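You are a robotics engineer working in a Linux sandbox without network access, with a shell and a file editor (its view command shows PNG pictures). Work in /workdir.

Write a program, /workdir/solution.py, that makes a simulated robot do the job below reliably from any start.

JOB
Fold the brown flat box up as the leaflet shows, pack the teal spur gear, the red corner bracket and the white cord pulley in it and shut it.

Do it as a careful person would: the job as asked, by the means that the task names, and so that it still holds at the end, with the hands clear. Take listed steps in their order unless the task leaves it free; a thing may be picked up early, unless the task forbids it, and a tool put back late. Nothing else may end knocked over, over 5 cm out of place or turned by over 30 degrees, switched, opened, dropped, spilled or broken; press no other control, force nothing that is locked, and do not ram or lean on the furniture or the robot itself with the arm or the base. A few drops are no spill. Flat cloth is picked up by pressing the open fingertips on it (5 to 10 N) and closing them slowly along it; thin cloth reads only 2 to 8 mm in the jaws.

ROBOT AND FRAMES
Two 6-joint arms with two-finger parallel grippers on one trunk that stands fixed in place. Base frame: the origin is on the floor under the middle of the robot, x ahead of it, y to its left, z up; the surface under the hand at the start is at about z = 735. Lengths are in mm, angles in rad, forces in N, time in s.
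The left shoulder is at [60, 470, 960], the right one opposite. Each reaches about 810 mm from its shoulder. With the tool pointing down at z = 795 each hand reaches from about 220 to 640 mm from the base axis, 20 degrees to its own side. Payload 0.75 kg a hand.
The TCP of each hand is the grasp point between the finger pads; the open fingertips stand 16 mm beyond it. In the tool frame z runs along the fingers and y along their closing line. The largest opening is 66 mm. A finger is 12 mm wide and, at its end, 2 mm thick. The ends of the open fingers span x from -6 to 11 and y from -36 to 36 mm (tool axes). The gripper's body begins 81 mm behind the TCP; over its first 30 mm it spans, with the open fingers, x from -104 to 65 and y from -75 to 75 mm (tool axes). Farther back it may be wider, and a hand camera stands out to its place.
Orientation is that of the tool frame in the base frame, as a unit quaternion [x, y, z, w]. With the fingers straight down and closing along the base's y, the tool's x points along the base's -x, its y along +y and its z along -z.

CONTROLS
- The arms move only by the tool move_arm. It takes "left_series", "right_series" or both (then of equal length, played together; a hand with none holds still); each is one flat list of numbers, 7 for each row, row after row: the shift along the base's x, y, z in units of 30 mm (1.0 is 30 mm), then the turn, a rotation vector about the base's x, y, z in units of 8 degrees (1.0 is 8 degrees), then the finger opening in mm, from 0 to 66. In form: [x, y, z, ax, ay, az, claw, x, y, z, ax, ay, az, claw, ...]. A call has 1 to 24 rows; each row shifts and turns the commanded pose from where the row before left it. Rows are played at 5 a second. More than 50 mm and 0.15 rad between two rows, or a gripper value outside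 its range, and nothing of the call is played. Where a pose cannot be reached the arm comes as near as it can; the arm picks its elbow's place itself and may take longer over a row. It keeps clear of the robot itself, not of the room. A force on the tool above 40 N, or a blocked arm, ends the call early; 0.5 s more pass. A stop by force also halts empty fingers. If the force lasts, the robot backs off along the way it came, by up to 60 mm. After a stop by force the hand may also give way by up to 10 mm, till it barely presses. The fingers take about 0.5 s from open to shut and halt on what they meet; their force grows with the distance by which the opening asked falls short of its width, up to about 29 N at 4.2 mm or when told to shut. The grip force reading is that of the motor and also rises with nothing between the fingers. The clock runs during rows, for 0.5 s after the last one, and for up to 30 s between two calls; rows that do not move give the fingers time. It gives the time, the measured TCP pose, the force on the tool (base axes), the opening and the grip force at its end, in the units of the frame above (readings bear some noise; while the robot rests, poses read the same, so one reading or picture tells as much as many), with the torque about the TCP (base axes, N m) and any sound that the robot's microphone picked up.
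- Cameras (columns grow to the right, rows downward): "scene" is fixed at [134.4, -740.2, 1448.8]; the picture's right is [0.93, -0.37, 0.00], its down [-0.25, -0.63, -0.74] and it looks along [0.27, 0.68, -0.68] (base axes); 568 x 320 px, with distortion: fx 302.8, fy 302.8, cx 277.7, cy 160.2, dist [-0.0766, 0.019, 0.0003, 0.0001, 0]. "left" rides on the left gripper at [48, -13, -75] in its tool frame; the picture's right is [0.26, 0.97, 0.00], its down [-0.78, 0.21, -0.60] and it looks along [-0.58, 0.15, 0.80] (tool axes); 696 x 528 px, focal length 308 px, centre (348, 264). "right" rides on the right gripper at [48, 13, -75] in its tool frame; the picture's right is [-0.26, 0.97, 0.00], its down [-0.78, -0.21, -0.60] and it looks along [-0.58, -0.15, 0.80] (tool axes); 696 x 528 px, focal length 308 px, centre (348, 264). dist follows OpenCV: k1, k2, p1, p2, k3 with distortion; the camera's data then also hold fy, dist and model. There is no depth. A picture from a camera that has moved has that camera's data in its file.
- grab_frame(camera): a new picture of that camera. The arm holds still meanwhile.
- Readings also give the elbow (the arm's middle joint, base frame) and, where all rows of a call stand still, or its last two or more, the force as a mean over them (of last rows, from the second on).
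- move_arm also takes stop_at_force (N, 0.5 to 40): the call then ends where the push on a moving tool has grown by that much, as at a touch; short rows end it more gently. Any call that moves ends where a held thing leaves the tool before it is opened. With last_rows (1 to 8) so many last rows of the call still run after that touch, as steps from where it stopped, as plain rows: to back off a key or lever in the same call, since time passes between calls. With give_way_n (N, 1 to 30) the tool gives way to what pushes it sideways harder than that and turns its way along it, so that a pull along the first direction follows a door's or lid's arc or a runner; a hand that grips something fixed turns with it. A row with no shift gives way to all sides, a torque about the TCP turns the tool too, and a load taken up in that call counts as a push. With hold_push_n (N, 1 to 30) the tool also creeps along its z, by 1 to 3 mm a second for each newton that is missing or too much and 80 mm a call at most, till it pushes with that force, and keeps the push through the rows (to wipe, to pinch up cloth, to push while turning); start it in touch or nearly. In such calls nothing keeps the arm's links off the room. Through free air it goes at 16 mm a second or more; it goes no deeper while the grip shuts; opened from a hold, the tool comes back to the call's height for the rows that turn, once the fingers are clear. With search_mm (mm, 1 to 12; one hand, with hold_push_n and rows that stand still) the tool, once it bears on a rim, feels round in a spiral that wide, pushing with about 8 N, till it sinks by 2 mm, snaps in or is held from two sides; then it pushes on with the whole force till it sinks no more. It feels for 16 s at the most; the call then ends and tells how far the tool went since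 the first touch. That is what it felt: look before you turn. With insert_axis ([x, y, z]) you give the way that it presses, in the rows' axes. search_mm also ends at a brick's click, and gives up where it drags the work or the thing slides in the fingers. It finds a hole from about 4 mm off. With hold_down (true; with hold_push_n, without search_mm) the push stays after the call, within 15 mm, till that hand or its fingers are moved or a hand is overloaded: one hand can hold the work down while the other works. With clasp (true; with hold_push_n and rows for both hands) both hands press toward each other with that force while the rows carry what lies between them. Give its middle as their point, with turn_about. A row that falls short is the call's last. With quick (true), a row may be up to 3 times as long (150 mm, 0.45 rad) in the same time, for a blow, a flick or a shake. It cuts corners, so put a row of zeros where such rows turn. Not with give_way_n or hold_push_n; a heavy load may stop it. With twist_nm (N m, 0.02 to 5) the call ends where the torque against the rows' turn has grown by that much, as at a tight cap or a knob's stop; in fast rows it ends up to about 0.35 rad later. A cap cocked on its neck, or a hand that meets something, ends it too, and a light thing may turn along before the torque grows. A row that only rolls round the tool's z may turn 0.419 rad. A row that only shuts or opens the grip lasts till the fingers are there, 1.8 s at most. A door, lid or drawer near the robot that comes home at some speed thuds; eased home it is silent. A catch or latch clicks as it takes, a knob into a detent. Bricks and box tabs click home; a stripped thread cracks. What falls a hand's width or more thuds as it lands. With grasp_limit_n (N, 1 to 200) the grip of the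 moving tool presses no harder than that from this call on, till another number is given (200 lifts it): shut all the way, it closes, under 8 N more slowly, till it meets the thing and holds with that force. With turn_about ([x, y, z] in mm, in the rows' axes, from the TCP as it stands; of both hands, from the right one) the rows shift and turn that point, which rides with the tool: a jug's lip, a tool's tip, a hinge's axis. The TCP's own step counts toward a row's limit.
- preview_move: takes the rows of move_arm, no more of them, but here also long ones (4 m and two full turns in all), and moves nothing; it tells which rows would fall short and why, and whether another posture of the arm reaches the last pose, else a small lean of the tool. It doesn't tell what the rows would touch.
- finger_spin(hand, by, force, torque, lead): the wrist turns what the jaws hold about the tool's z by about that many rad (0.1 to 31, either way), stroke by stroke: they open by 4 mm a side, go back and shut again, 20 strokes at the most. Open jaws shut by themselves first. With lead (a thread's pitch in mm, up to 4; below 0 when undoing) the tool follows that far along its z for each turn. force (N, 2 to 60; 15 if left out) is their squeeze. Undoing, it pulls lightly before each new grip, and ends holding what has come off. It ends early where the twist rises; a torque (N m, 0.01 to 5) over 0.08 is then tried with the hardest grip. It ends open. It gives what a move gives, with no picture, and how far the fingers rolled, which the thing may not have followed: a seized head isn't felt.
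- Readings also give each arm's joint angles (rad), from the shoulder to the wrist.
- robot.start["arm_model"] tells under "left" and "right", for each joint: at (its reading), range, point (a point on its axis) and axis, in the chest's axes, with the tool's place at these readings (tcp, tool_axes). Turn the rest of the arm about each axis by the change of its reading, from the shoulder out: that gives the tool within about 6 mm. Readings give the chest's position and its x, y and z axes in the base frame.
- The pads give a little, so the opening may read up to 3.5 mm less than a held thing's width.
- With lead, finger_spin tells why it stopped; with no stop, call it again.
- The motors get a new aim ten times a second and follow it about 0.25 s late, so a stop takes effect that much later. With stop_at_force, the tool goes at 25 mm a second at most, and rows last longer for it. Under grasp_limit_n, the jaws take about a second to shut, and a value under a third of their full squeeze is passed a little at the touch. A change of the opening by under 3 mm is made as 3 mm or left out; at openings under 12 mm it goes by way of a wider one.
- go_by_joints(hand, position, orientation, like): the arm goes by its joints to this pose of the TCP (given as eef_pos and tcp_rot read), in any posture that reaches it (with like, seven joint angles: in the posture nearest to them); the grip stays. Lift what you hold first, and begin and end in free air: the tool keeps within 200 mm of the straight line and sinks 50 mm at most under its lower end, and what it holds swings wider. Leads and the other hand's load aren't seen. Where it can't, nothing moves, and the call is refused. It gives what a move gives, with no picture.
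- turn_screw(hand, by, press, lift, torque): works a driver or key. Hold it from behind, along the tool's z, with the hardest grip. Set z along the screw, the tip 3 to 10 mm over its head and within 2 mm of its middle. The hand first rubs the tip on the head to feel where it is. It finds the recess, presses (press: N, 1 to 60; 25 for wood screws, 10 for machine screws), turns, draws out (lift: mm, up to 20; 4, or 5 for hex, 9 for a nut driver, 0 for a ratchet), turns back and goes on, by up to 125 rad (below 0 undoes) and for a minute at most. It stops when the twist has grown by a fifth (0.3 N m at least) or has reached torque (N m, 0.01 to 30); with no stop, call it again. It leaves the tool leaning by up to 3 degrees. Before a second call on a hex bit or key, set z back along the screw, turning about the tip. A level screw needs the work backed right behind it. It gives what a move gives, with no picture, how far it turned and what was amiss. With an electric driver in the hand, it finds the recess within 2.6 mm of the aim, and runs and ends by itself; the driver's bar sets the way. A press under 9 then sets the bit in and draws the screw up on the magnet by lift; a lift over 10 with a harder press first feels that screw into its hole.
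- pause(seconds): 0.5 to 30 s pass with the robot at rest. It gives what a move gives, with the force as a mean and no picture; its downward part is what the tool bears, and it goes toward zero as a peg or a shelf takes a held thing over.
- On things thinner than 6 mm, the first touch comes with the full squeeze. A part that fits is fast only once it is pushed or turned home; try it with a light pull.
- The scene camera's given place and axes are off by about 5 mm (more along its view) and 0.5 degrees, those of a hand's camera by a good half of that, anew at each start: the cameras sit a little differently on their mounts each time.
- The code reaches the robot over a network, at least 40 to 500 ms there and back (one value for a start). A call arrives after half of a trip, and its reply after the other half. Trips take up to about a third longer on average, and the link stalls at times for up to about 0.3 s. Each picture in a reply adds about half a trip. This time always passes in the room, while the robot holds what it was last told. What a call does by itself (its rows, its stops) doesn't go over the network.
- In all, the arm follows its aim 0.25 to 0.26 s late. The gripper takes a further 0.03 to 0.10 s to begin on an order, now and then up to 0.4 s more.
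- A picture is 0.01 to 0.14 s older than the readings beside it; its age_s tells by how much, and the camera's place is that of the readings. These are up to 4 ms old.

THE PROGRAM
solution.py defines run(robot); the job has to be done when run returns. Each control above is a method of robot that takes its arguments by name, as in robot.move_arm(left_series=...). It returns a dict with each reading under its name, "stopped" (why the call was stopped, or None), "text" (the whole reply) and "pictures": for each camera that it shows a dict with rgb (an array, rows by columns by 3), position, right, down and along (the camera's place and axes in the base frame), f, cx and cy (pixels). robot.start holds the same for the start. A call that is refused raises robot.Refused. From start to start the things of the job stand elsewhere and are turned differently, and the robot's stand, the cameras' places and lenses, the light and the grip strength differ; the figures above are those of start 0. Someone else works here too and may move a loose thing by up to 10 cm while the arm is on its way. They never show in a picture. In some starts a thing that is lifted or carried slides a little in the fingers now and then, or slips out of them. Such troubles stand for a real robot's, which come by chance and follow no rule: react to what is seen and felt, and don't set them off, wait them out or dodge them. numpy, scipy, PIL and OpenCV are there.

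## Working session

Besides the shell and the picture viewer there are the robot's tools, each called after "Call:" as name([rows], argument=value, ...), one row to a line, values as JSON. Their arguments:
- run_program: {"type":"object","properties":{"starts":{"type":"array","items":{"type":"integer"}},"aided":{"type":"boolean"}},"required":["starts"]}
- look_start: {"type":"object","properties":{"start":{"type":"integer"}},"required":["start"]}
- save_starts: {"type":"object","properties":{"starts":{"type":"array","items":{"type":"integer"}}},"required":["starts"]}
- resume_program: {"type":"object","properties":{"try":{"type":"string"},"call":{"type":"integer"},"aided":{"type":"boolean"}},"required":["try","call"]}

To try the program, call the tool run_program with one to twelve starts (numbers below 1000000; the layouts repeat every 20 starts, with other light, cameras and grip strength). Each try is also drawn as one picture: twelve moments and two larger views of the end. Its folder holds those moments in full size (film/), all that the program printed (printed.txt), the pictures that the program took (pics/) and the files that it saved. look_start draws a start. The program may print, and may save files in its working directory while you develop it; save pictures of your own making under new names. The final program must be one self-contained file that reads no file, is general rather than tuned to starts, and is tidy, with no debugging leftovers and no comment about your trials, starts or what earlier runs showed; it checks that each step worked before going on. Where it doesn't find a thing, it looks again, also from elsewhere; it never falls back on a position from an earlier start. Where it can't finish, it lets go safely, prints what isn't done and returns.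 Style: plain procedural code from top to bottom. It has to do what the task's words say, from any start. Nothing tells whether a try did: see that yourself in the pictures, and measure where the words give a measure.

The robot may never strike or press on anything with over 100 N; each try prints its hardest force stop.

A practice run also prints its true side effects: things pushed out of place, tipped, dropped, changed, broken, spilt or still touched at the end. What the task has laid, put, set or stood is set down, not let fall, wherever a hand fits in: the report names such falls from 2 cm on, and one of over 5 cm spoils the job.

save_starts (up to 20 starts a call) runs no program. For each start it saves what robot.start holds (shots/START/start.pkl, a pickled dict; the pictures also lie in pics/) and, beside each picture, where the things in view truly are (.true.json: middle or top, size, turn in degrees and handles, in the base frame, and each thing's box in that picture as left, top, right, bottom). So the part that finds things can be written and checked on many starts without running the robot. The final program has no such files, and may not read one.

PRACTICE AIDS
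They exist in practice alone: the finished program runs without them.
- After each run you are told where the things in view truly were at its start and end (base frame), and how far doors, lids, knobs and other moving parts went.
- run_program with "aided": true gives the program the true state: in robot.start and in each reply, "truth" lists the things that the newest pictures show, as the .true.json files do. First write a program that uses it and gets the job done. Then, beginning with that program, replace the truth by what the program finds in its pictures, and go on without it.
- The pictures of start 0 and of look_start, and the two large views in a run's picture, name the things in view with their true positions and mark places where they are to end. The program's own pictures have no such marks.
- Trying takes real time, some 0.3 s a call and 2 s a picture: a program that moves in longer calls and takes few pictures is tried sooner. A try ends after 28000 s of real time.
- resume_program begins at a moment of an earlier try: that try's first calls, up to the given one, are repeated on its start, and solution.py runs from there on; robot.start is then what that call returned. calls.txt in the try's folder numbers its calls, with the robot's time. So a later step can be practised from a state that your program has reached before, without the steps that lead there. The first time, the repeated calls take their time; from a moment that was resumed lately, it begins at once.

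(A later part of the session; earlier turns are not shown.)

```bash
cd /workdir && cat src/a_arm.py src/b_move.py
```

```text
"""Fold the flat mailer box, pack the three parts in it and shut it.

Lengths are in mm, forces in N.  Angles are in degrees where a step names them and in rad in the
estimate.  The box frame lies on the table under the middle of the box's floor: Y points to the
front wall, X to the side that is far from the robot, Z up.
"""
import re
from types import SimpleNamespace

import cv2
import numpy as np
from scipy.ndimage import map_coordinates
from scipy.spatial.transform import Rotation

S = SimpleNamespace()  # all that the program knows, filled in by begin()
HANDS = ('left', 'right')
TABLE = 735.0
DEG = np.pi / 180

# ---------------------------------------------------------------- geometry of the arms

MIRROR = {'left': -1.0, 'right': 1.0}
SHOULDER = {'left': np.array([60.0, 470, 960]), 'right': np.array([60.0, -470, 960])}
UPPER_ARM, FOREARM, HAND = np.array([59.55, 0, 300]), 300.0, 199.8
JOINT_MIN = np.array([-3.0, -1.75, 0.36, -3.0, -1.8, -3.0])
JOINT_MAX = np.array([3.0, 1.19, 3.05, 3.0, 2.15, 3.0])
TIP = np.array([3.4, 0, 15.3])  # middle of the shut fingertips' end, tool frame
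OPEN = 66.0


def rot(vector):
    return cv2.Rodrigues(np.array(vector, float))[0]


def unrot(R):
    return Rotation.from_matrix(R).as_rotvec()


def rot_y(a):
    return rot([0, a, 0])


def rot_z(a):
    return rot([0, 0, a])


def unit(v):
    return np.array(v, float) / np.linalg.norm(v)


def chain(hand, q):
    """TCP, tool axes, and a point and the axis of each joint."""
    m, shoulder = MIRROR[hand], SHOULDER[hand]
    R0 = rot_z(m * q[0])
    R1 = R0 @ rot_y(q[1])
    R2 = R1 @ rot_y(q[2])
    R3 = R2 @ rot_z(m * q[3])
    R4 = R3 @ rot_y(q[4])
    R5 = R4 @ rot_z(m * q[5])
    elbow = shoulder + R1 @ UPPER_ARM
    wrist = elbow + FOREARM * R2[:, 2]
    points = np.array([shoulder, shoulder, elbow, wrist, wrist, wrist])
    axes = np.array([[0, 0, m], R0[:, 1], R1[:, 1], m * R2[:, 2], R3[:, 1], m * R4[:, 2]])
    return wrist + HAND * R5[:, 2], R5, points, axes


def jacobian(hand, q):
    tcp, _, points, axes = chain(hand, q)
    return np.vstack([np.cross(axes, tcp - points).T, axes.T])


def inverse(hand, tcp, R):
    """Joint angles for a TCP pose, with the arm stretched toward it if it lies too far."""
    m, w = MIRROR[hand], tcp - HAND * R[:, 2] - SHOULDER[hand]
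    upper, crank = np.linalg.norm(UPPER_ARM), np.arctan2(UPPER_ARM[0], UPPER_ARM[2])
    bend = np.arccos(np.clip((w @ w - upper ** 2 - FOREARM ** 2) / (2 * upper * FOREARM), -1, 1))
    q1 = (np.arctan2(np.hypot(w[0], w[1]), w[2]) - crank
          - np.arctan2(FOREARM * np.sin(bend), upper + FOREARM * np.cos(bend)))
    waist = np.arctan2(w[1], w[0])
    M = (rot_z(waist) @ rot_y(q1 + bend + crank)).T @ R
    return np.array([m * waist, q1, bend + crank, m * np.arctan2(M[1, 2], M[0, 2]),
                     np.arccos(np.clip(M[2, 2], -1, 1)), m * np.arctan2(M[2, 1], -M[2, 0])])


def tool(yaw, lean=0.0, toward=0.0):
    """Fingers down with the camera looking along heading yaw, then the tips leant toward a heading."""
    t = toward * DEG
    return rot(lean * DEG * np.array([np.sin(t), -np.cos(t), 0])) @ rot_z(yaw * DEG) @ np.diag([-1.0, 1, -1])


# The estimate S.x (covariance S.P) holds for each arm its joints' zero errors, its base's shift and
# turn and its camera's shift and turn; then the scene camera's, the box's pose and its creases' angles.
ARM = {'left': slice(0, 18), 'right': slice(18, 36)}
SCENE, BOX, CREASES = slice(36, 42), slice(42, 45), slice(45, 59)
ARM_SPREAD = np.r_[np.array([1.2, 0.7, 0.7, 2.5, 2.5, 2.5]) * DEG, 6, 6, 3, [0.3 * DEG] * 3, 4, 4, 4, [0.3 * DEG] * 3]


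def true_tool(hand, q, x):
    """Where the TCP truly is when the motors read q."""
    c = x[ARM[hand]]
    tcp, R = chain(hand, q + c[:6])[:2]
    base = rot(c[9:12])
    return SHOULDER[hand] + base @ (tcp - SHOULDER[hand]) + c[6:9], base @ R


def motor_angles(hand, tcp, R):
    c = S.x[ARM[hand]]
    base = rot(c[9:12])
    return inverse(hand, SHOULDER[hand] + base.T @ (tcp - c[6:9] - SHOULDER[hand]), base.T @ R) - c[:6]


def reachable(hand, tip, R):
    q = motor_angles(hand, tip - R @ TIP, R)
    return bool((q > JOINT_MIN).all() and (q < JOINT_MAX).all() and q[2] > 0.5 and q[4] > 0.3)


def read_pose(hand):
    return np.array(S.reply[hand + '_eef_pos']), Rotation.from_quat(S.reply[hand + '_tcp_rot']).as_matrix()


def read_angles(hand):
    return inverse(hand, *read_pose(hand))


def where(hand):
    """True place of the point of the tool that is being steered."""
    tcp, R = true_tool(hand, read_angles(hand), S.x)
    return tcp + R @ S.point[hand]


# ---------------------------------------------------------------- moving the soft arms

STIFFNESS = np.array([82, 210, 245, 43, 82, 20]) * 1000.0  # N mm / rad
# How far the joints lag their command: a constant pose offset (6), sag under three masses, friction (6).
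LAG = np.array([-1, 0, -2, 0, 0, 0, -0.6, -0.9, -0.1, 4.3, 11.3, 9, 3, 3, 4])
LAG_SPREAD = np.array([1.5, 1.5, 3, 3, 3, 7, 0.15, 0.08, 0.03, 1, 1, 1, 0.7, 0.7, 1.3])
LOST_TRACK = np.diag(np.r_[[5] * 3, [10] * 3, [0] * 9] ** 2)  # doubt added when the robot has changed the command
NO_FORCE = np.zeros(3)


def lag_terms(hand, q, way):
    _, R, points, axes = chain(hand, q)
    masses = ((points[2], 2), (points[3], 3), (points[3] + 100 * R[:, 2], 6))
    weight = np.array([np.sum(axes * np.cross(p - points, [0, 0, -9.81]), 1) * (np.arange(6) < n)
                       for p, n in masses]).T
    weight[:, 2] -= weight[:, 1]
    load = np.ones(6)
    load[1] = 0.22 + abs(weight[1] @ [1, 1.5, 1]) / 9500
    J = np.linalg.pinv(jacobian(hand, q))
    sag = weight / np.array([43, 265, 227, 10, 37, 10])[:, None]
    return np.hstack([J[:, :3], J[:, 3:] @ R / 1000, sag / 1000, np.diag(way * load) / 1000])


def learn_lag(hand):
    """After a move through free air: refine the lag model by where the arm came to rest."""
    A = lag_terms(hand, S.angles[hand], S.way[hand])
    miss = inverse(hand, *S.command[hand]) - read_angles(hand) - A @ S.lag[hand]
    if S.angles[hand][4] < 0.4 or abs(miss).max() > 0.2:
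        return
    noise = np.array([1.5, 1.6, 2.2, 2.2, 2.5, 2.8]) / 1000 * np.where(abs(S.way[hand]) > 0.99, 1, 4)
    P = S.lag_cov[hand] + np.diag(LAG_SPREAD * 0.05) ** 2
    if np.linalg.norm(jacobian(hand, S.angles[hand])[:3] @ miss) > 9:
        P = P + 4 * LOST_TRACK
    K = P @ A.T @ np.linalg.inv(A @ P @ A.T + np.diag(noise ** 2))
    S.lag[hand] = S.lag[hand] + K @ miss
    S.lag_cov[hand] = P - K @ A @ P


def take_over(hand):
    """After a stop the command is the one that bears the arm's weight where it stands."""
    q = read_angles(hand)
    S.way[hand], S.angles[hand] = np.zeros(6), q
    S.command[hand] = chain(hand, q + lag_terms(hand, q, S.way[hand]) @ S.lag[hand])[:2]
    S.lag_cov[hand] = S.lag_cov[hand] + LOST_TRACK


def steer(hand, point):
    """From now on the aims of this hand mean this point of the tool."""
    place, R, grip, force = S.aim[hand]
    S.aim[hand] = (place + R @ (point - S.point[hand]), R, grip, force)
    S.point[hand] = np.array(point, float)


def aim(place, R, grip, force=NO_FORCE):
    return np.array(place, float), R, grip, np.array(force, float)


def blend(a, b, t):
    return aim(a[0] + (b[0] - a[0]) * t, rot(unrot(b[1] @ a[1].T) * t) @ a[1], a[2] + (b[2] - a[2]) * t,
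               a[3] + (b[3] - a[3]) * t)


def row_for(hand, target):
    """One row of move_arm that makes up for the joints' lag and presses with the target's force."""
    place, R, grip, force = target
    q = motor_angles(hand, place - R @ S.point[hand], R)
    S.way[hand] = np.clip(S.way[hand] + (q - S.angles[hand]) / 0.002, -1, 1)
    S.angles[hand] = q
    torque = jacobian(hand, q).T @ np.r_[force, np.cross(R @ S.point[hand], force)]
    tcp, R = chain(hand, q + lag_terms(hand, q, S.way[hand]) @ S.lag[hand] + torque / STIFFNESS)[:2]
    shift, turn = tcp - S.command[hand][0], unrot(R @ S.command[hand][1].T)
    part = min(1, 48 / (np.linalg.norm(shift) + 1e-9), 0.145 / (np.linalg.norm(turn) + 1e-9))
    S.command[hand] = (S.command[hand][0] + part * shift, rot(part * turn) @ S.command[hand][1])
    return [float(v) for v in np.r_[part * shift / 30, part * turn / (8 * DEG), np.clip(grip, 0, OPEN)]]


def move(step=25.0, wait=0, free=False, carrying=False, **paths):
    """Lead one hand or both through aims (one, or a list), by rows of at most step mm.
    Gives False if a carried thing was lost; a stop by force raises RuntimeError."""
    paths = {h: [S.aim[h]] + (p if isinstance(p, list) else [p]) for h, p in paths.items()}
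    todo = []
    for i in range(1, max(len(p) for p in paths.values())):
        legs = {h: (p[min(i - 1, len(p) - 1)], p[min(i, len(p) - 1)]) for h, p in paths.items()}
        count = max(max(np.linalg.norm(b[0] - a[0]) / step, np.linalg.norm(unrot(b[1] @ a[1].T)) / 0.1,
                        np.linalg.norm(b[3] - a[3]) / 3, abs(b[2] - a[2]) / 15) for a, b in legs.values())
        count = max(1, int(np.ceil(count - 0.01)))
        todo += [{h: blend(a, b, k / count) for h, (a, b) in legs.items()} for k in range(1, count + 1)]
    todo += todo[-1:] * wait
    while todo:
        rows, todo = todo[:24], todo[24:]
        series = {h + '_series': sum((row_for(h, r[h]) for r in rows), []) for h in rows[0]}
        S.reply = S.robot.move_arm(**series)
        S.clicked |= 'click' in str(S.reply.get('heard'))
        for h in re.findall(r'(left|right) hand out of reach', S.reply['text']):
            S.lag_cov[h] = S.lag_cov[h] + LOST_TRACK
        stopped = S.reply['stopped']
        if stopped:
            done = int((re.findall(r'row (\d+)', stopped) or [len(rows)])[0])
            todo = [{**S.aim, **row} for row in rows[done - 1:done] * 3 + rows[done:] + todo]
            for h in HANDS:
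                take_over(h)
            if carrying or 'left the tool' not in stopped:
                for h in HANDS:
                    S.aim[h] = aim(where(h), true_tool(h, read_angles(h), S.x)[1], todo[0][h][2])
                if 'left the tool' not in stopped:
                    raise RuntimeError(stopped)
                return False
    for h, path in paths.items():
        S.aim[h] = path[-1]
        if free:
            learn_lag(h)
    return True
```

```bash
cd /workdir && cat src/d_cal.py src/e_fold.py
```

```text
# ---------------------------------------------------------------- getting ready

SIGHT = np.array([-0.43, 0, 0.9])  # the part of a hand's picture that the fingers leave free, tool axes
LENS = np.array([48.0, 0, -75])


def begin(robot):
    S.robot, S.reply, S.clicked = robot, robot.start, False
    S.x = np.zeros(CREASES.stop)
    S.P = np.diag(np.r_[ARM_SPREAD, ARM_SPREAD, [5] * 3, [0.5 * DEG] * 3, 8, 8, 2 * DEG, [0.1 * DEG] * 14] ** 2)
    S.point = {h: TIP for h in HANDS}
    S.command = {h: (read_pose(h)[0] + [0, 0, 6], tool(0)) for h in HANDS}
    S.angles = {h: read_angles(h) for h in HANDS}
    S.aim = {h: aim(where(h), read_pose(h)[1], OPEN) for h in HANDS}
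    S.felt = {h: np.zeros(3) for h in HANDS}
    S.way = {h: np.zeros(6) for h in HANDS}
    S.lag = {h: LAG.copy() for h in HANDS}
    S.lag_cov = {h: np.diag(LAG_SPREAD ** 2) for h in HANDS}


def parked(hand):
    return aim([270, -310 * MIRROR[hand], 960], tool(25 * MIRROR[hand]), OPEN)


def heading(hand, point):
    """Direction from this hand's shoulder to a point."""
    dx, dy = point[:2] - SHOULDER[hand][:2]
    return np.arctan2(dy, dx) / DEG


def view_of(hand, target, R, distance):
    """An aim from which this hand's camera sees the target, shifted toward the shoulder till it is in reach."""
    tip = target - R @ (SIGHT * distance + LENS - TIP)
    tip[2] = max(tip[2], TABLE + 125)
    tip[0] = np.clip(tip[0], 230, 480)
    for _ in range(40):
        if reachable(hand, tip, R):
            break
        tip[:2] += 10 * unit(np.array([250, -250 * MIRROR[hand]]) - tip[:2])
    return aim(tip, R, OPEN)


def calibrate(hand):
    """Look at the flat blank in varied postures, which tells how this arm and its camera truly sit."""
    good = 0
    for turn, lean, toward, distance in ((0, 0, 0, 380), (0, 15, 180, 330), (-45, 20, 60, 300), (-85, 25, 0, 270),
                                         (-30, 25, -70, 270), (0, 25, 0, 260), (45, 20, -60, 300), (85, 25, 0, 270),
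                                         (30, 25, 70, 270), (0, 0, 0, 250)):
        target = at(0, -60 + 70 * -MIRROR[hand], 0)
        radial = heading(hand, target)
        R = tool(radial + turn, lean, radial + toward)
        move(free=True, **{hand: view_of(hand, target, R, distance)})
        good += fit(snap(hand)) >= 0.7
    return good >= 6


# ---------------------------------------------------------------- hands on the card

YIELD = 190.0  # N mm at which a full-length crease gives
ELASTIC = 19.0  # degrees of bend at which it does
UP = np.array([0.0, 0, 1])
PRESS = 22.0  # N with which one hand holds the card down while the other works


def overfold(rest):
    """How far a crease has to be held folded to spring back to this angle."""
    return min(180.0, (rest + 5.5) / 0.63)


def box_tool(yaw, lean=0.0, toward=0.0):
    return box_axes() @ tool(yaw, lean, toward)


def joints_at(hand, place, R):
    return motor_angles(hand, place - R @ TIP, R)


def go_to(hand, target, height=130, carrying=False):
    """Travel to an aim through free air, no lower than this height, turning the way that the wrist can."""
    steer(hand, TIP)
    place, R, grip, _ = S.aim[hand]
    z = max(TABLE + height, min(place[2], target[0][2]))
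    first, last = np.array([*place[:2], max(z, place[2])]), np.array([*target[0][:2], max(z, target[0][2])])
    q0, q1 = joints_at(hand, first, R), joints_at(hand, last, target[1])
    half_way = aim((first + last) / 2, true_tool(hand, (q0 + q1) / 2, S.x)[1], target[2])
    return move(free=True, carrying=carrying, **{hand: [aim(first, R, grip), half_way, aim(last, *target[1:3]), target]})


def headroom():
    """The height at which a hand passes over the box as it is folded now."""
    return max(130, placed(S.x, EDGE, EDGE_PANEL)[:, 2].max() - TABLE + 55)


def withdraw(*hands):
    for hand in hands:
        if S.aim[hand][3].any():
            move(**{hand: aim(*S.aim[hand][:3])})
        if np.linalg.norm(S.aim[hand][0] - parked(hand)[0]) > 1:
            go_to(hand, parked(hand), headroom() if hand == 'right' else 130)


def hold(hand, x, y, R, force=PRESS, z=3):
    """Press the card down with the shut fingertips."""
    low = z + 5.3 * abs(R[2, 0]) + 2 * abs(R[2, 1])
    go_to(hand, aim(at(x, y, low + 12), R, 0))
    move(step=4, **{hand: [aim(at(x, y, low), R, 0), aim(at(x, y, low), R, 0, -force * UP)]})


def work(hand, holder, path, **options):
    """Lead a hand along a path while the holder, pressing on the card, takes up part of its push."""
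    place, R, grip, force = S.aim[holder]
    against = [aim(place, R, grip, [*(-0.45 * p[3][:2]), force[2]]) for p in path]
    return move(**{hand: path, holder: against}, **options)


def swing(name, side):
    """For a panel whose parent lies flat: a point of its crease, its level direction, its length."""
    _, out, distance, outline = PANELS[name]
    across_box = side * np.array([abs(out[1]), abs(out[0]), 0])
    return at(*(distance * np.array(out) + across_box + HALF_CARD * UP)), box_axes() @ out


def swung(out, degrees):
    """Directions along a panel and across it, the way it folds."""
    c, s = np.cos(degrees * DEG), np.sin(degrees * DEG)
    return out * c + UP * s, UP * c - out * s


def by_finger(place, R, out, grip, force=NO_FORCE):
    """An aim for the inner edge of the fingertip that lies toward out."""
    return aim(place - R[:, 1] * np.sign(R[:, 1] @ out) * grip / 2, R, grip, force)


def touch_edge(hand, holder, edge, out, R, push):
    """Land one open finger on the mat beside a flat panel and push on its edge.  Notes the mat's felt height."""
    rim = edge - UP
    go_to(hand, by_finger(rim + 6 * out + 12 * UP, R, out, OPEN))
    move(step=3, **{hand: [by_finger(rim + 4.5 * out, R, out, OPEN, -f * UP) for f in (0, 3)]})
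    felt = S.felt[hand] = UP * (where(hand) - S.aim[hand][0])
    work(hand, holder, [by_finger(rim + felt, R, out, OPEN, -push * out - f * UP) for f in (3, 0)], step=2)
    rep('land', hand, holder)


def raise_edge(hand, holder, crease, out, length, R, push, until, elastic=ELASTIC):
    """Crease a flat panel a little by the friction of one open finger that pushes on its edge."""
    rim, first = crease + length * out - UP, 5
    touch_edge(hand, holder, crease + length * out, out, R, first * (until > 0))
    if until == 0:
        return
    path = []
    for degrees in np.linspace(0, until, 11)[1:]:
        along, across = swung(out, degrees)
        part = min(1, degrees / elastic)
        force = across * YIELD / length * part - along * min(push, first + 14 * part)
        path.append(by_finger(crease + S.felt[hand] + length * along - across, R, out, OPEN, force))
    work(hand, holder, path, step=4, wait=14)
    rep('raised', hand, holder)
    slipped = (path[-1][0] - where(hand)) @ along > 9
    place = where(hand) + 20 * UP * slipped
    work(hand, holder, [aim(place, R, OPEN), by_finger(rim + 8 * out + UP * (place - rim), R, out, OPEN)], step=10)


def pushing(crease, out, length, R, degrees, moment, grip=None):
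    """An aim whose outer finger leans a panel over to this angle, against this moment of its crease."""
    along, across = swung(out, degrees)
    place = crease + length * along - HALF_CARD * across - 10 * (along if degrees > 90 else UP)
    place[2] = max(place[2], crease[2] - 0.5)
    way = across if degrees > 80 else unit(0.18 * UP - out)
    force = way * moment / (way @ across) / (length - 10 * (degrees > 90))
    return by_finger(place, R, out, np.interp(degrees, (40, 90), (OPEN, 26)) if grip is None else grip, force)


def fold_flat(name, hand, holder, lift_at, push_at, length, yaw, rest):
    crease, out = swing(name, lift_at)
    R = box_tool(yaw, 5, np.arctan2(*-np.array(PANELS[name][1])[1::-1]) / DEG)
    raise_edge(hand, holder, crease, out, length, R, 12, 24 * (angle(name) < 8))
    rep('lifted', hand)
    clear_report('lift ' + name)
    over, crease = overfold(rest), swing(name, push_at)[0] + S.felt[hand]
    rim = crease + (length + 6) * out
    work(hand, holder, [by_finger(rim + z * UP, R, out, OPEN) for z in (12, 0)], step=6)
    work(hand, holder, [pushing(crease, out, length, R, a, YIELD * np.clip((a - 6) / ELASTIC, 0, 1))
                        for a in np.arange(6, 61, 6)], step=6)
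    rep('60', hand, holder)
    R = box_tool(yaw)
    work(hand, holder, [pushing(crease, out, length, R, a, YIELD) for a in np.linspace(70, over - 8, 9)], step=10)
    target, across = pushing(crease, out, length, R, over, 0)[0], swung(out, over)[1]
    moment, held = YIELD, 0
    for _ in range(20):
        work(hand, holder, [pushing(crease, out, length, R, over, moment)], wait=1)
        short = (target - where(hand)) @ across
        rep(('over', round(moment), round(short, 1)), hand)
        moment += np.clip(15 * short, -60, 50) * (abs(short) > 0.7)
        held += short < 1.5
        if held == 6 or moment > 3.5 * YIELD:
            break
    work(hand, holder, [pushing(crease, out, length, R, a, 0) for a in np.linspace(over - 10, rest - 12, 7)], step=10)
    expect(name, rest, 4)
    rep('folded', hand)
    clear_report('push ' + name)


def folded(angles):
    """The estimate as it would be if some creases had these angles."""
    x = S.x.copy()
    for crease, degrees in angles.items():
        x[INDEX[crease]] = degrees * DEG
    return x


def frame_with(name, angles):
    return panel_frames(folded(angles))[name]


def riding(name, degrees, point, R):
    """Place and axes of something that rides with a panel, given on the flat blank."""
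    turn, shift = frame_with(name, {name: degrees})
    return turn @ [*point, 0] + shift, turn @ R


def astride(pointing, face):
    """Tool axes on the flat blank: the fingers point along a heading and close across the card."""
    z, y = rot_z(pointing * DEG)[:, 0], face * UP
    return np.array([np.cross(y, z), y, z]).T


def handy(hand, name, degrees, point, pointing):
    """Of the two ways to be astride a panel at this angle, the one that leaves the wrist more room to roll."""
    return min((astride(pointing, face) for face in (1, -1)),
               key=lambda R: abs(joints_at(hand, *riding(name, degrees, point, R))[5]))


def bend(hand, name, point, pointing, rest, gap=30, height=90):
    """Pinch a standing panel, fold it beyond the angle wanted, let it spring back and let go."""
    start, over = angle(name), overfold(rest)
    R = handy(hand, name, (start + over) / 2, point, pointing)
    place, axes = riding(name, start, point, R)
    go_to(hand, aim(place - 40 * axes[:, 2], axes, gap), height)
    move(step=12, **{hand: aim(place, axes, gap)})
    move(wait=2, **{hand: aim(place, axes, 0)})
    rep(('pinched', S.reply[hand + '_opening']), hand)
    if not 0.6 < S.reply[hand + '_opening'] < 6:
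        raise RuntimeError(f'the {name} is not between the fingers')
    move(step=8, **{hand: [aim(*riding(name, a, point, R), 0) for a in np.linspace(start, over, 30)]})
    S.reply = S.robot.pause(seconds=7)
    rep('over', hand)
    move(step=8, **{hand: [aim(*riding(name, a, point, R), 0) for a in np.linspace(over, rest, 12)]})
    place, axes = riding(name, rest, point, R)
    move(wait=2, **{hand: aim(place, axes, 20)})
    move(step=15, **{hand: aim(place - 40 * axes[:, 2], axes, 20)})
    expect(name, rest, 4)
    rep('bent', hand)
    clear_report(name)


def reaching(hand, point, radial):
    """The most upright tool axes with which this hand works at a point with elbow and wrist well bent."""
    for lean in range(41):
        R = tool(radial, lean, radial)
        q = joints_at(hand, point, R)
        if q[2] > 1.05 or q[4] < 0.45:
            break
    return R


def route(start, goal):
    """Poses from one to another that keep the box to the right for as long as they can, away from the parts."""
    t = np.linspace(0, 1, 13)[:, None]
    late = np.array([False, True, False]) == (goal[1] > start[1])
    return start + (goal - start) * np.where(late, t ** 2, 1 - (1 - t) ** 2)


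def drag(goal):
    """Drag the box to a pose, with each hand's fingertips pressing on a spot of the flat card."""
    poses, paths = route(S.x[BOX], goal), {}
    for hand, y in (('left', 165), ('right', -200)):
        points = np.array([[*p[:2], TABLE] + rot_z(p[2]) @ [0, y, 0] for p in poses])
        axes = [reaching(hand, p, heading(hand, points.mean(0))) for p in points]
        hold(hand, 0, y, axes[0], 11)
        points += where(hand) - points[0]
        friction = min(3.6, np.linalg.norm(points[-1] - points[0]))
        paths[hand] = [aim([*p[:2], S.aim[hand][0][2]], R, 0, friction * unit(way + 1e-9) - 11 * UP)
                       for p, R, way in zip(points, axes, np.gradient(points, axis=0))]
    move(step=8, wait=1, **paths)
    rep('slid', *HANDS)
    move(**{h: aim(where(h), S.aim[h][1], 0, -4 * UP) for h in HANDS})
    S.x[BOX] = goal
    doubt(BOX, [10, 10, 3 * DEG])
    clear_report('slide')


def outline_score(view, x):
    """How much more card than mat the box would cover in this view."""
    uv = pixels(view, camera(view, x), placed(x, EDGE, EDGE_PANEL))[0]
    covered = np.zeros(view.card.shape, np.uint8)
    for i in range(len(NAMES)):
        cv2.fillPoly(covered, [np.round(np.clip(uv[EDGE_PANEL == i], -5000, 5000)).astype(np.int32)], 1)
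    return np.sum((view.card - view.mat)[covered > 0])


def states_of(name):
    """The angles that a crease, and those that fold with it, may be left at."""
    if name == 'front wall':
        return [dict(zip((name, 'wall top', 'inner wall'), angles)) for angles in
                ((0, 0, 0), (3, 8, 15), (50, 12, 8), (52, 28, 30), (52, 41, 69), (52, 58, 50), (90, 90, 90))]
    if name == 'back wall':
        return [{name: wall, 'lid': lid} for wall in range(0, 91, 6) for lid in (0, 8, 16, 30, 50, 70, 90)]
    return [{name: degrees} for degrees in range(-20, 121, 4)]


def scan(view, name):
    """Take the state of a crease that suits the view best, if the expected one is clearly at odds with it."""
    score, best = max(((outline_score(view, folded(angles)), angles) for angles in states_of(name)), key=lambda s: s[0])
    if score > outline_score(view, S.x) + 900:
        say('  scan', angle(name), '->', best, score - outline_score(view, S.x))
        for crease, degrees in best.items():
            expect(crease, degrees, 6)


def locate(view, creases):
    """Fit the box, and these creases' angles, to a view: where it should be, or else round about."""
    x, P, best = S.x.copy(), S.P.copy(), (0.6, None, None)
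    around = [(70 * np.cos(a), 70 * np.sin(a), 25) for a in np.arange(6) * np.pi / 3]
    for dx, dy, spread in [(0, 0, 4), (0, 0, 25)] + around:
        S.x, S.P = x.copy(), P.copy()
        S.x[BOX] += [dx, dy, 0]
        doubt(BOX, [spread, spread, spread * DEG / 4])
        unsure = S.P.copy()
        if creases and fit(view, 0.3) >= 0.3:
            S.x, S.P = np.r_[x[:BOX.start], S.x[BOX], x[CREASES]], unsure
            for name in creases:
                scan(view, name)
        share = fit(view, 0)
        S.last = share if best[1] is None else max(share, best[0])
        if share > best[0]:
            best = (share, S.x, S.P)
        if best[0] > (0.78 if spread < 25 else 0.68):
            break
    S.x, S.P = (x, P) if best[1] is None else best[1:]
    return best[1] is not None


def look(hand, *creases, y=0):
    """Find the box anew from above one of its ends; failing that, from elsewhere."""
    for viewer, yaw in ((hand, 90), (hand, 50), (HANDS[hand == 'left'], 80), (hand, 70)):
        height = headroom() if viewer == 'right' else 130
        target = view_of(viewer, at(0, y, 20), box_tool(yaw * MIRROR[viewer]), max(310, height + 150))
        go_to(viewer, target, height)
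        found = locate(snap(viewer), creases)
        say('look', viewer, found, round(100 * S.last), est(), state())
        withdraw(viewer)
        if found:
            return
    raise LookupError('the box is not to be found')


def let_go():
    """Stop pushing, open the fingers a little and draw both hands back along their own axes."""
    for hand in HANDS:
        steer(hand, TIP)
    move(**{h: aim(where(h), S.aim[h][1], S.aim[h][2]) for h in HANDS})
    move(wait=2, **{h: aim(*S.aim[h][:2], min(OPEN, S.reply[h + '_opening'] + 14)) for h in HANDS})
    move(step=12, **{h: aim(S.aim[h][0] - 45 * S.aim[h][1][:, 2] + 10 * UP, *S.aim[h][1:3]) for h in HANDS})


def attempt(step, *arguments):
    """Do one step and take the hands away, also where a force, a refusal or a missed grip ends it early."""
    try:
        step(*arguments)
    except (RuntimeError, S.robot.Refused) as trouble:
        say('TROUBLE', step.__name__, arguments, trouble, state())
        let_go()
    withdraw('right', 'left')


def bring_box(goal, hand):
    """Drag the box till it lies at this pose."""
    for _ in range(5):
        look(hand)
        miss = abs(S.x[BOX] - goal)
        if miss[:2].max() < 7 and miss[2] < 3 * DEG:
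            return True
        attempt(drag, goal)
    return False
```

```bash
cd /workdir && cat src/f_steps.py src/g_lid.py src/h_shut.py src/z_run.py
```

```text
# ---------------------------------------------------------------- the leaflet's steps


def fold_side(name):
    m = PANELS[name][1][0]
    hand, holder = ('right', 'left')[::m]
    half = 90 - 90 * m
    hold(holder, 5 - 45 * m - 10 * (m < 0) - 5 * (m > 0), -30 * m, box_tool(half - 90, 29, half - 50))
    fold_flat(name, hand, holder, -48 * m, -70 * m, 53, half + 90, 88)
    for ear in (name.replace('side', 'front ear'), name.replace('side', 'back ear')):
        expect(ear, -12, 8)
    withdraw(hand)


def fold_ears(names):
    """Fold in these ears, which are at one end of the box."""
    end = PANELS[names[0]][1][1]
    hand, holder = ('left', 'right')[::end]
    hold(holder, 0, -180 * end, box_tool(0, 5, 90 * end), 12)
    for name in names:
        m = PANELS[PANELS[name][0]][1][0]
        bend(hand, name, (125 * m, 123 * end), 90 + 90 * m, 87)
    withdraw(hand)


def rolling(wall, roll):
    """The left hand's aim with the front wall and the inner wall folded so far: the finger that is
    nearer to the box pushes the inner wall, the other one backs the front wall."""
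    out, top, felt = box_axes()[:, 1], min(90, 0.65 * roll), S.felt['left']
    turn, shift = frame_with('inner wall', {'front wall': wall, 'wall top': top, 'inner wall': roll - top})
    along, across = turn[:, 1], turn[:, 2]
    edge = turn @ [45, 197.5, -HALF_CARD] + shift + felt
    lean = np.interp(roll, (80, 110), (24, 0))
    if wall + roll < 90:
        place = edge - 14 * UP
        place[2] = max(place[2], TABLE + 1 + felt[2])
    else:
        place = edge - np.interp(roll, (90, 155), (14, 5)) * along
    place += np.interp(roll, (60, 120), (2, 0)) * out
    if wall < 90:
        way = unit(0.18 * UP - out)
        lever = np.cross(edge - at(0, 86.5 if wall else 143, HALF_CARD), way) @ box_axes()[:, 0]
        force = way * YIELD * min(1, roll / 38) / lever
    else:
        force = across * YIELD / 38 - out * np.interp(roll, (70, 155), (0, 8)) - UP * np.interp(roll, (100, 155), (0, 4))
    span = (88 - in_box(place)[1]) / np.cos(lean * DEG)
    grip = np.interp(roll, (45, 60, 80, 100), (0, 62, 62, span)) if roll < 100 else span
    return by_finger(place, box_tool(0, lean, -90), -out, grip, force)


def backing(wall, push=0.0):
    """The left hand's aim with its lower finger against the front wall and the other one over the inner wall."""
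    turn, shift = frame_with('front wall', {'front wall': wall})
    return by_finger(turn @ [45, 124, -HALF_CARD] + shift, box_tool(0, 40, -90), box_axes()[:, 1], OPEN, push * turn[:, 2])


def get_under_inner_wall():
    """Crease the inner wall till it stands off the mat, and push the left fingers under it."""
    raise_edge('left', 'right', at(0, 143, HALF_CARD), box_axes()[:, 1], 54.5, box_tool(0, 5, -90), 12, 45, 38)
    for name in ('front wall', 'wall top', 'inner wall'):
        expect(name, 4, 5)
    rep('lifted', 'left')
    R = box_tool(0, 24, -90)
    go_to('left', aim(at(45, 208, 12) + S.felt['left'], R, 0), 40)
    move(step=4, left=aim(at(45, 208, 1) + S.felt['left'], R, 0))
    work('left', 'right', [rolling(0, r) for r in range(10, 46, 5)], step=8)
    rep('first leg', 'left', 'right')


def press_wall_top(y):
    """Press the right hand on the top of the wall that the left one pinches, till the tabs click.  The pinch is
    eased by turns, as its pads hold the inner wall up.  Tells whether the fingertips stayed on the top."""
    pinch, R = S.aim['left'][:2]
    top, pressing = at(-62, in_box(where('left'))[1] + y, 57), box_tool(90, 22, 35)
    move(free=True, right=[aim(top + z * UP, pressing, 0) for z in (18, 9)])
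    move(step=4, right=[aim(top, pressing, 0, -force * UP) for force in (0, 8)])
    rep('on top', 'left', 'right')
    for force, grip in ((force, grip) for force in (20, 20, 23, 25, 27) for grip in (0, 14)):
        if where('right')[2] < TABLE + 52:
            move(left=aim(pinch, R, 0), right=aim(where('right'), pressing, 0))
            move(right=aim(where('right') - pressing[:, 2] * (TABLE + 78 - where('right')[2]), pressing, 0))
            return False
        if not S.clicked:
            move(wait=3, left=aim(pinch, R, grip), right=aim(top, pressing, 0, -force * UP))
            rep(('press', force, S.reply['left_opening']), 'left', 'right')
    move(right=aim(top, pressing, 0, -3 * UP))
    return True


def lock_inner_wall():
    """Squeeze the inner wall upright and press its tabs home in their slots."""
    R, felt = S.aim['left'][1], S.felt['left']
    for again in range(3):
        if again:
            work('left', 'right', [rolling(90, r) for r in (135, 115, *range(120, 156, 5))], step=8)
        move(wait=4, left=aim(at(45, 83, 9) + felt, R, 0))
        rep(('shut', S.reply['left_opening']), 'left')
        if S.reply['left_opening'] < 16:
            break
    if not 5 < S.reply['left_opening'] < 16:
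        raise RuntimeError('the front wall is not between the fingers')
    move(left=aim(at(45, in_box(where('left'))[1], 9) + felt, R, 0), right=aim(*S.aim['right'][:3]))
    move(right=[aim(at(-10, -85, 75), S.aim['right'][1], 0), aim(at(-62, -85, 85), box_tool(90, 22, 35), 0)])
    on_top = any(press_wall_top(y) for y in (-1.5, 2, -5))
    S.x[BOX][:2] += box_axes()[:2, 1] * (in_box(where('left'))[1] - 83)
    move(wait=3, left=aim(at(45, 81, 9) + felt, R, 40))
    rep('open', 'left', 'right')
    move(left=[aim(at(*p), R, 40) for p in ((58, 83, 22), (82, 83, 72), (90, 200, 120))])
    withdraw('left')
    if S.clicked:
        move(wait=8, right=aim(*S.aim['right'][:3], -21 * UP * on_top))
        rep('home', 'right')
        for name in ('front wall', 'wall top', 'inner wall'):
            expect(name, 90, 0.5)


def roll_front_wall():
    """Fold the front wall up and roll the inner wall in over the ears, going on from how far they are folded."""
    hold('right', 0, -44, box_tool(0, 30, 90))
    wall, roll = angle('front wall'), angle('wall top') + angle('inner wall')
    S.clicked = False
    if wall < 25:
        get_under_inner_wall()
    else:
        place, R, grip, _ = backing(wall) if roll > 75 else rolling(wall, roll)
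        go_to('left', aim(place + 45 * box_axes()[:, 1], R, grip))
    if wall >= 25 and roll > 75:
        legs = [[backing(w, push) for w, push in np.linspace((wall, 0), (90, 5), 8)]
                + [rolling(90, r) for r in range(115, 156, 5)]]
    else:
        legs = [[rolling(w, 45) for w in np.linspace(wall + 5, 90, 18)],
                [rolling(90, r) for r in range(50, 81, 5)], [rolling(90, r) for r in range(85, 156, 5)]]
    for leg in legs:
        work('left', 'right', leg, step=8)
        rep(('leg', S.reply['left_opening']), 'left', 'right')
    for name, degrees in states_of('front wall')[4].items():
        expect(name, degrees, 5)
    lock_inner_wall()
    clear_report('front wall')


def lid_frame(wall, lid, flap=0.0, name='lid'):
    return frame_with(name, {'back wall': wall, 'lid': lid, 'flap': flap})


def on_flap(wall, lid, flap=0.0, pull=0.0):
    """The aim of a hand that pinches the flap and pulls on it, with the three creases bent so far."""
    turn, shift = lid_frame(wall, lid, flap, 'flap')
    return aim(turn @ [0, -325, 0] + shift, turn @ astride(65, 1), 0, pull * turn @ [0, -1, 0.3])


def raise_lid():
    hold('left', 0, 10, box_tool(0, 20, -90), 15)
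    back = -box_axes()[:, 1]
    raise_edge('right', 'left', at(0, -139.9, HALF_CARD), back, 207.1, box_tool(0, 5, 90), 5, 37)
    rep('set', 'right', 'left')
    R = on_flap(12, 26)[1]
    move(right=[by_finger(at(0, y, z), R, back, OPEN) for y, z in ((-375, 90), (-375, 15), (-319, 15))])
    rep('under', 'right', 'left')
    move(step=12, right=[by_finger(on_flap(w, 7 + 1.6 * w)[0], R, back, OPEN) for w in range(0, 13, 3)])
    move(wait=2, right=on_flap(12, 26))
    rep(('pinched', S.reply['right_opening']), 'right', 'left')
    if S.reply['right_opening'] < 0.6:
        raise RuntimeError('the flap is not between the fingers')
    for part in (range(15, 40, 3), range(40, 60, 4), range(60, 91, 5)):
        work('right', 'left', [on_flap(w, np.interp(w, (12, 35), (26, 12)), 0, 3.5) for w in part], step=12)
        rep(('lid', part[-1]), 'right', 'left')
    S.reply = S.robot.pause(seconds=6)
    rep('up', 'right', 'left')
    work('right', 'left', [on_flap(w, 10, 0, (w - 50) / 12) for w in range(85, 49, -5)])
    place, R = S.aim['right'][:2]
    move(wait=1, right=aim(place, R, OPEN))
    move(right=aim(place - 45 * R[:, 2], R, OPEN))
    expect('back wall', 38, 4)
    expect('lid', 16, 3)
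    rep('rest', 'right', 'left')
    clear_report('raise lid')


def round_wing(name, R, degrees, back=0.0, above=0.0):
    """The aim of a hand that has a wing, folded so far, and the lid between its fingers."""
    m, half = PANELS[name][1][0], (90 - degrees / 2) * DEG
    turn, shift = panel_frames(S.x)['lid']
    middle = np.array([-m * np.cos(half), 0, np.sin(half)])
    place = turn @ ([86 * m, -267 - above, 0] + middle * (38 * np.cos(half) - 7 - back)) + shift
    force = turn @ middle * np.interp(degrees, (76, 100, 125, 150), (0, 2.5, 2, 0)) * (back == 0)
    return aim(place, riding(name, 90 + degrees / 2, (0, 0), R)[1], min(OPEN, 76 * np.sin(half) + 3 + back), force)


def fold_wing(name):
    """Crease a wing by a pinch, then squeeze it against the lid so that it stays at over a right angle."""
    point = (121 * PANELS[name][1][0], -269)
    hold('left', 0, -45, box_tool(0, 26, -90))
    if angle(name) < 60:
        bend('right', name, point, 90, 74, OPEN, 250)
    R = handy('right', name, 150, point, 90)
    go_to('right', round_wing(name, R, 74, 35, 95), 250)
    move(right=round_wing(name, R, 74, 35))
    move(step=10, right=round_wing(name, R, 74))
    rep('astride', 'right')
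    for part in (range(80, 120, 8), range(120, 166, 9)):
        work('right', 'left', [round_wing(name, R, a) for a in part], step=8)
        rep(('squeezed', S.reply['right_opening'], S.reply['right_grip_force']), 'right')
    S.reply = S.robot.pause(seconds=7)
    rep('held', 'right')
    work('right', 'left', [round_wing(name, R, a, 2) for a in range(150, 89, -15)], step=8)
    move(right=[round_wing(name, R, 90, 35), round_wing(name, R, 90, 35, 95)])
    expect(name, 98, 4)
    rep('wing', 'right')
    clear_report(name)


def fold_flap():
    hold('left', 0, -45, box_tool(0, 26, -90))
    bend('right', 'flap', (0, -328), 72, 57, OPEN, 250)


def tipping(wall, lid):
    """The right hand's aim when its upper finger has tipped back wall and lid over so far."""
    turn, shift = lid_frame(wall, lid)
    force = turn[:, 2] * np.interp(wall + lid, (55, 115, 130), (0, 2, 4))
    return by_finger(turn @ [0, -190, -3] + shift, box_tool(0, 55, 90), box_axes()[:, 1], OPEN, force)


def tucking(lid, flap, push=0.0):
    """The left hand's aim with one fingertip on the lid and the other one on the flap."""
    (lid_turn, lid_shift), (turn, shift) = lid_frame(90, lid), lid_frame(90, lid, flap, 'flap')
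    on_lid, on_flap = lid_turn @ [0, -280, -HALF_CARD] + lid_shift, turn @ [0, -327, -HALF_CARD] + shift
    span = box_axes().T @ (on_flap - on_lid)
    R = box_tool(0, np.arctan2(-span[2], span[1]) / DEG, -90)
    return aim((on_lid + on_flap) / 2, R, np.linalg.norm(span), push * turn[:, 2] + lid_turn[:, 2])


def bracing(push, behind=0.0):
    """The right hand's aim with its lower finger against the back wall."""
    ahead = box_axes()[:, 1]
    return by_finger(at(0, -88 - behind, 42), box_tool(0, 55, 90), -ahead, OPEN, push * ahead)


def shut_lid():
    ahead = box_axes()[:, 1]
    hold('left', 0, 84.5, box_tool(0, 55, -90), 15, 56)
    wall, lid = angle('back wall'), angle('lid')
    place, R = tipping(wall, lid)[:2]
    go_to('right', aim(place - 120 * ahead + 30 * UP, R, OPEN), 230)
    rep('behind', 'right', 'left')
    bent = min(lid + 12, 58)
    work('right', 'left', [tipping(w, l) for w, l in np.linspace((wall, lid), (90, bent), 12)], step=12)
    rep('upright', 'right', 'left')
    work('right', 'left', [tipping(90, a) for a in np.linspace(bent, 60, 9)[1:]], step=4, wait=1)
    rep('tipped', 'right', 'left')
    move(right=aim(where('right'), S.aim['right'][1], OPEN, 0.7 * ahead - 4.5 * UP))
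    rep('eased', 'right', 'left')
    place, R = S.aim['left'][:2]
    move(step=8, left=[aim(place + y * ahead + z * UP, R, 0) for y, z in ((0, 0), (3, 7), (3, 7), (60, 22))])
    rep('off', 'right', 'left')
    place, R, grip, _ = tucking(60, 57)
    go_to('left', aim(place + 25 * UP, R, grip), 170)
    rep('above', 'right', 'left')
    move(step=6, left=[tucking(a, 57) for a in (60, 69)])
    rep('taken', 'right', 'left')
    move(step=4, right=[bracing(0, 7), bracing(0), bracing(1)])
    rep('braced', 'right', 'left')
    for part in ((65, 73, 81), (89, 97), (106,)):
        pushes = [min(6, (f - 57) * 0.19) for f in part]
        move(step=4, wait=1, left=[tucking(69, f, p) for f, p in zip(part, pushes)], right=[bracing(p) for p in pushes])
        rep(('flap', part[-1], S.reply['left_opening']), 'right', 'left')
    move(step=4, wait=1, left=[tucking(a, 106, 6) for a in (73, 77, 81)], right=[bracing(6)] * 3)
    rep('in', 'right', 'left')
    turn, shift = lid_frame(90, 81)
    tip = turn @ [0, -280, -HALF_CARD] + shift
    move(step=4, left=[by_finger(tip, box_tool(0, 20, -90), -ahead, g, -2 * UP) for g in (36, OPEN)], right=[bracing(3)] * 2)
    rep('freed', 'right', 'left')
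    for f in (1, 3):
        move(step=4, wait=1, left=by_finger(at(0, 54, 56), box_tool(0, 15, -90), -ahead, OPEN, -f * UP))
        rep(('pressed', f), 'right', 'left')
    move(right=[bracing(0), bracing(0, 30)])
    for name, degrees, spread in (('back wall', 88, 2), ('lid', 92, 5), ('flap', 75, 15)):
        expect(name, degrees, spread)
    clear_report('shut')


def press_lid():
    hold('left', 0, 50, box_tool(0, 15, -90), 3, 80)
    move(step=4, wait=2, left=aim(at(0, 50, 57), *S.aim['left'][1:]))


# ---------------------------------------------------------------- the job

ENDS_POSE = np.array([362, -15, 0.0])  # where both hands reach the front wall and the lid
BESIDE_SIDES = [(-172, -90), (172, -90), (172, 90), (-172, 90)]  # where fingers land on the mat, box frame
BEFORE_FRONT = [(-15, 190), (62, 190), (62, 230), (-15, 230)]
TRIES = 4


def find_box():
    move(free=True, left=parked('left'), right=parked('right'))
    view = snap('scene')
    S.x[BOX] = find_blank([view])[1:]
    fit(view)
    for hand in ('right', 'left'):
        if not (calibrate(hand) or calibrate(hand)):
            return False
        withdraw(hand)
    return True


def place_for_sides():
    survey()
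    edge = np.percentile(S.cells[S.mat & (abs(S.cells[..., 1] - 50) < 150)][:, 0], 1)
    pose = np.array([np.clip(edge + 156, 400, 425), -90, -10 * DEG])
    say('edge', edge)
    cleared = clear_away(swept(S.x[BOX], pose, BESIDE_SIDES), swept(pose, ENDS_POSE, BEFORE_FRONT))
    withdraw('left')
    return cleared and bring_box(pose, 'right')


def sides_up():
    for name in ('far side', 'near side'):
        for _ in range(TRIES):
            if angle(name) < 78:
                attempt(fold_side, name)
                look('right', name)
    return min(angle('far side'), angle('near side')) >= 78


def place_for_ends():
    zone = swept(S.x[BOX], ENDS_POSE, BEFORE_FRONT)
    survey()
    cleared = clear_away(zone, zone)
    withdraw('left')
    return cleared and bring_box(ENDS_POSE, 'left')


def ears_in():
    for end, hand, y in (('front', 'left', 60), ('back', 'right', -60)):
        ears = [f'far {end} ear', f'near {end} ear']
        for tries in range(TRIES + 1):
            look(hand, *ears, y=y)
            standing_out = [name for name in ears if angle(name) < 70]
            if not standing_out:
                break
            if tries == TRIES:
                return False
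            attempt(fold_ears, standing_out)
    return True


def front_wall_in():
    look('left', y=60)
    for _ in range(TRIES):
        attempt(roll_front_wall)
        look('left', 'front wall', y=40)
        if angle('front wall') > 80 and angle('wall top') > 72:
            return True
    return False


def lid_up():
    look('right', y=-150)
    for _ in range(TRIES):
        attempt(raise_lid)
        look('right', 'back wall', y=-130)
        if angle('back wall') > 25:
            return True
    return False


def wings_and_flap_in():
    for name, least in (('far wing', 85), ('near wing', 85), ('flap', 40)):
        for _ in range(TRIES):
            if angle(name) < least:
                attempt(*((fold_flap,) if name == 'flap' else (fold_wing, name)))
                look('right', name, y=-130)
        if angle(name) < least:
            return False
    return True


def parts_in():
    for _ in range(TRIES):
        for name in PARTS:
            if name not in S.parts or not inside(S.parts[name].place):
                look('left', y=20)
                attempt(pack, name)
        go_to('left', view_of('left', at(0, -10, 0), box_tool(-90), 250))
        view = snap('left')
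        withdraw('left')
        S.parts = {name: see_part(view, name) for name in PARTS if see_part(view, name)}
        say('packed', parts_report(), state())
        if sum(inside(part.place) for part in S.parts.values()) == len(PARTS):
            return True
    return False


def lid_shut():
    look('left', y=20)
    for _ in range(TRIES):
        attempt(press_lid if angle('back wall') + angle('lid') > 150 else shut_lid)
        look('left', 'back wall')
        if angle('back wall') + angle('lid') > 175:
            return True
    return False


STEPS = (('find the flat box', find_box), ('lay it where both hands reach its sides', place_for_sides),
         ('fold the sides up', sides_up), ('lay it where both hands reach its ends', place_for_ends),
         ('fold the ears in', ears_in), ('roll the front wall in', front_wall_in), ('raise the lid', lid_up),
         ('fold the wings and the flap in', wings_and_flap_in), ('pack the parts', parts_in), ('shut the lid', lid_shut))
```

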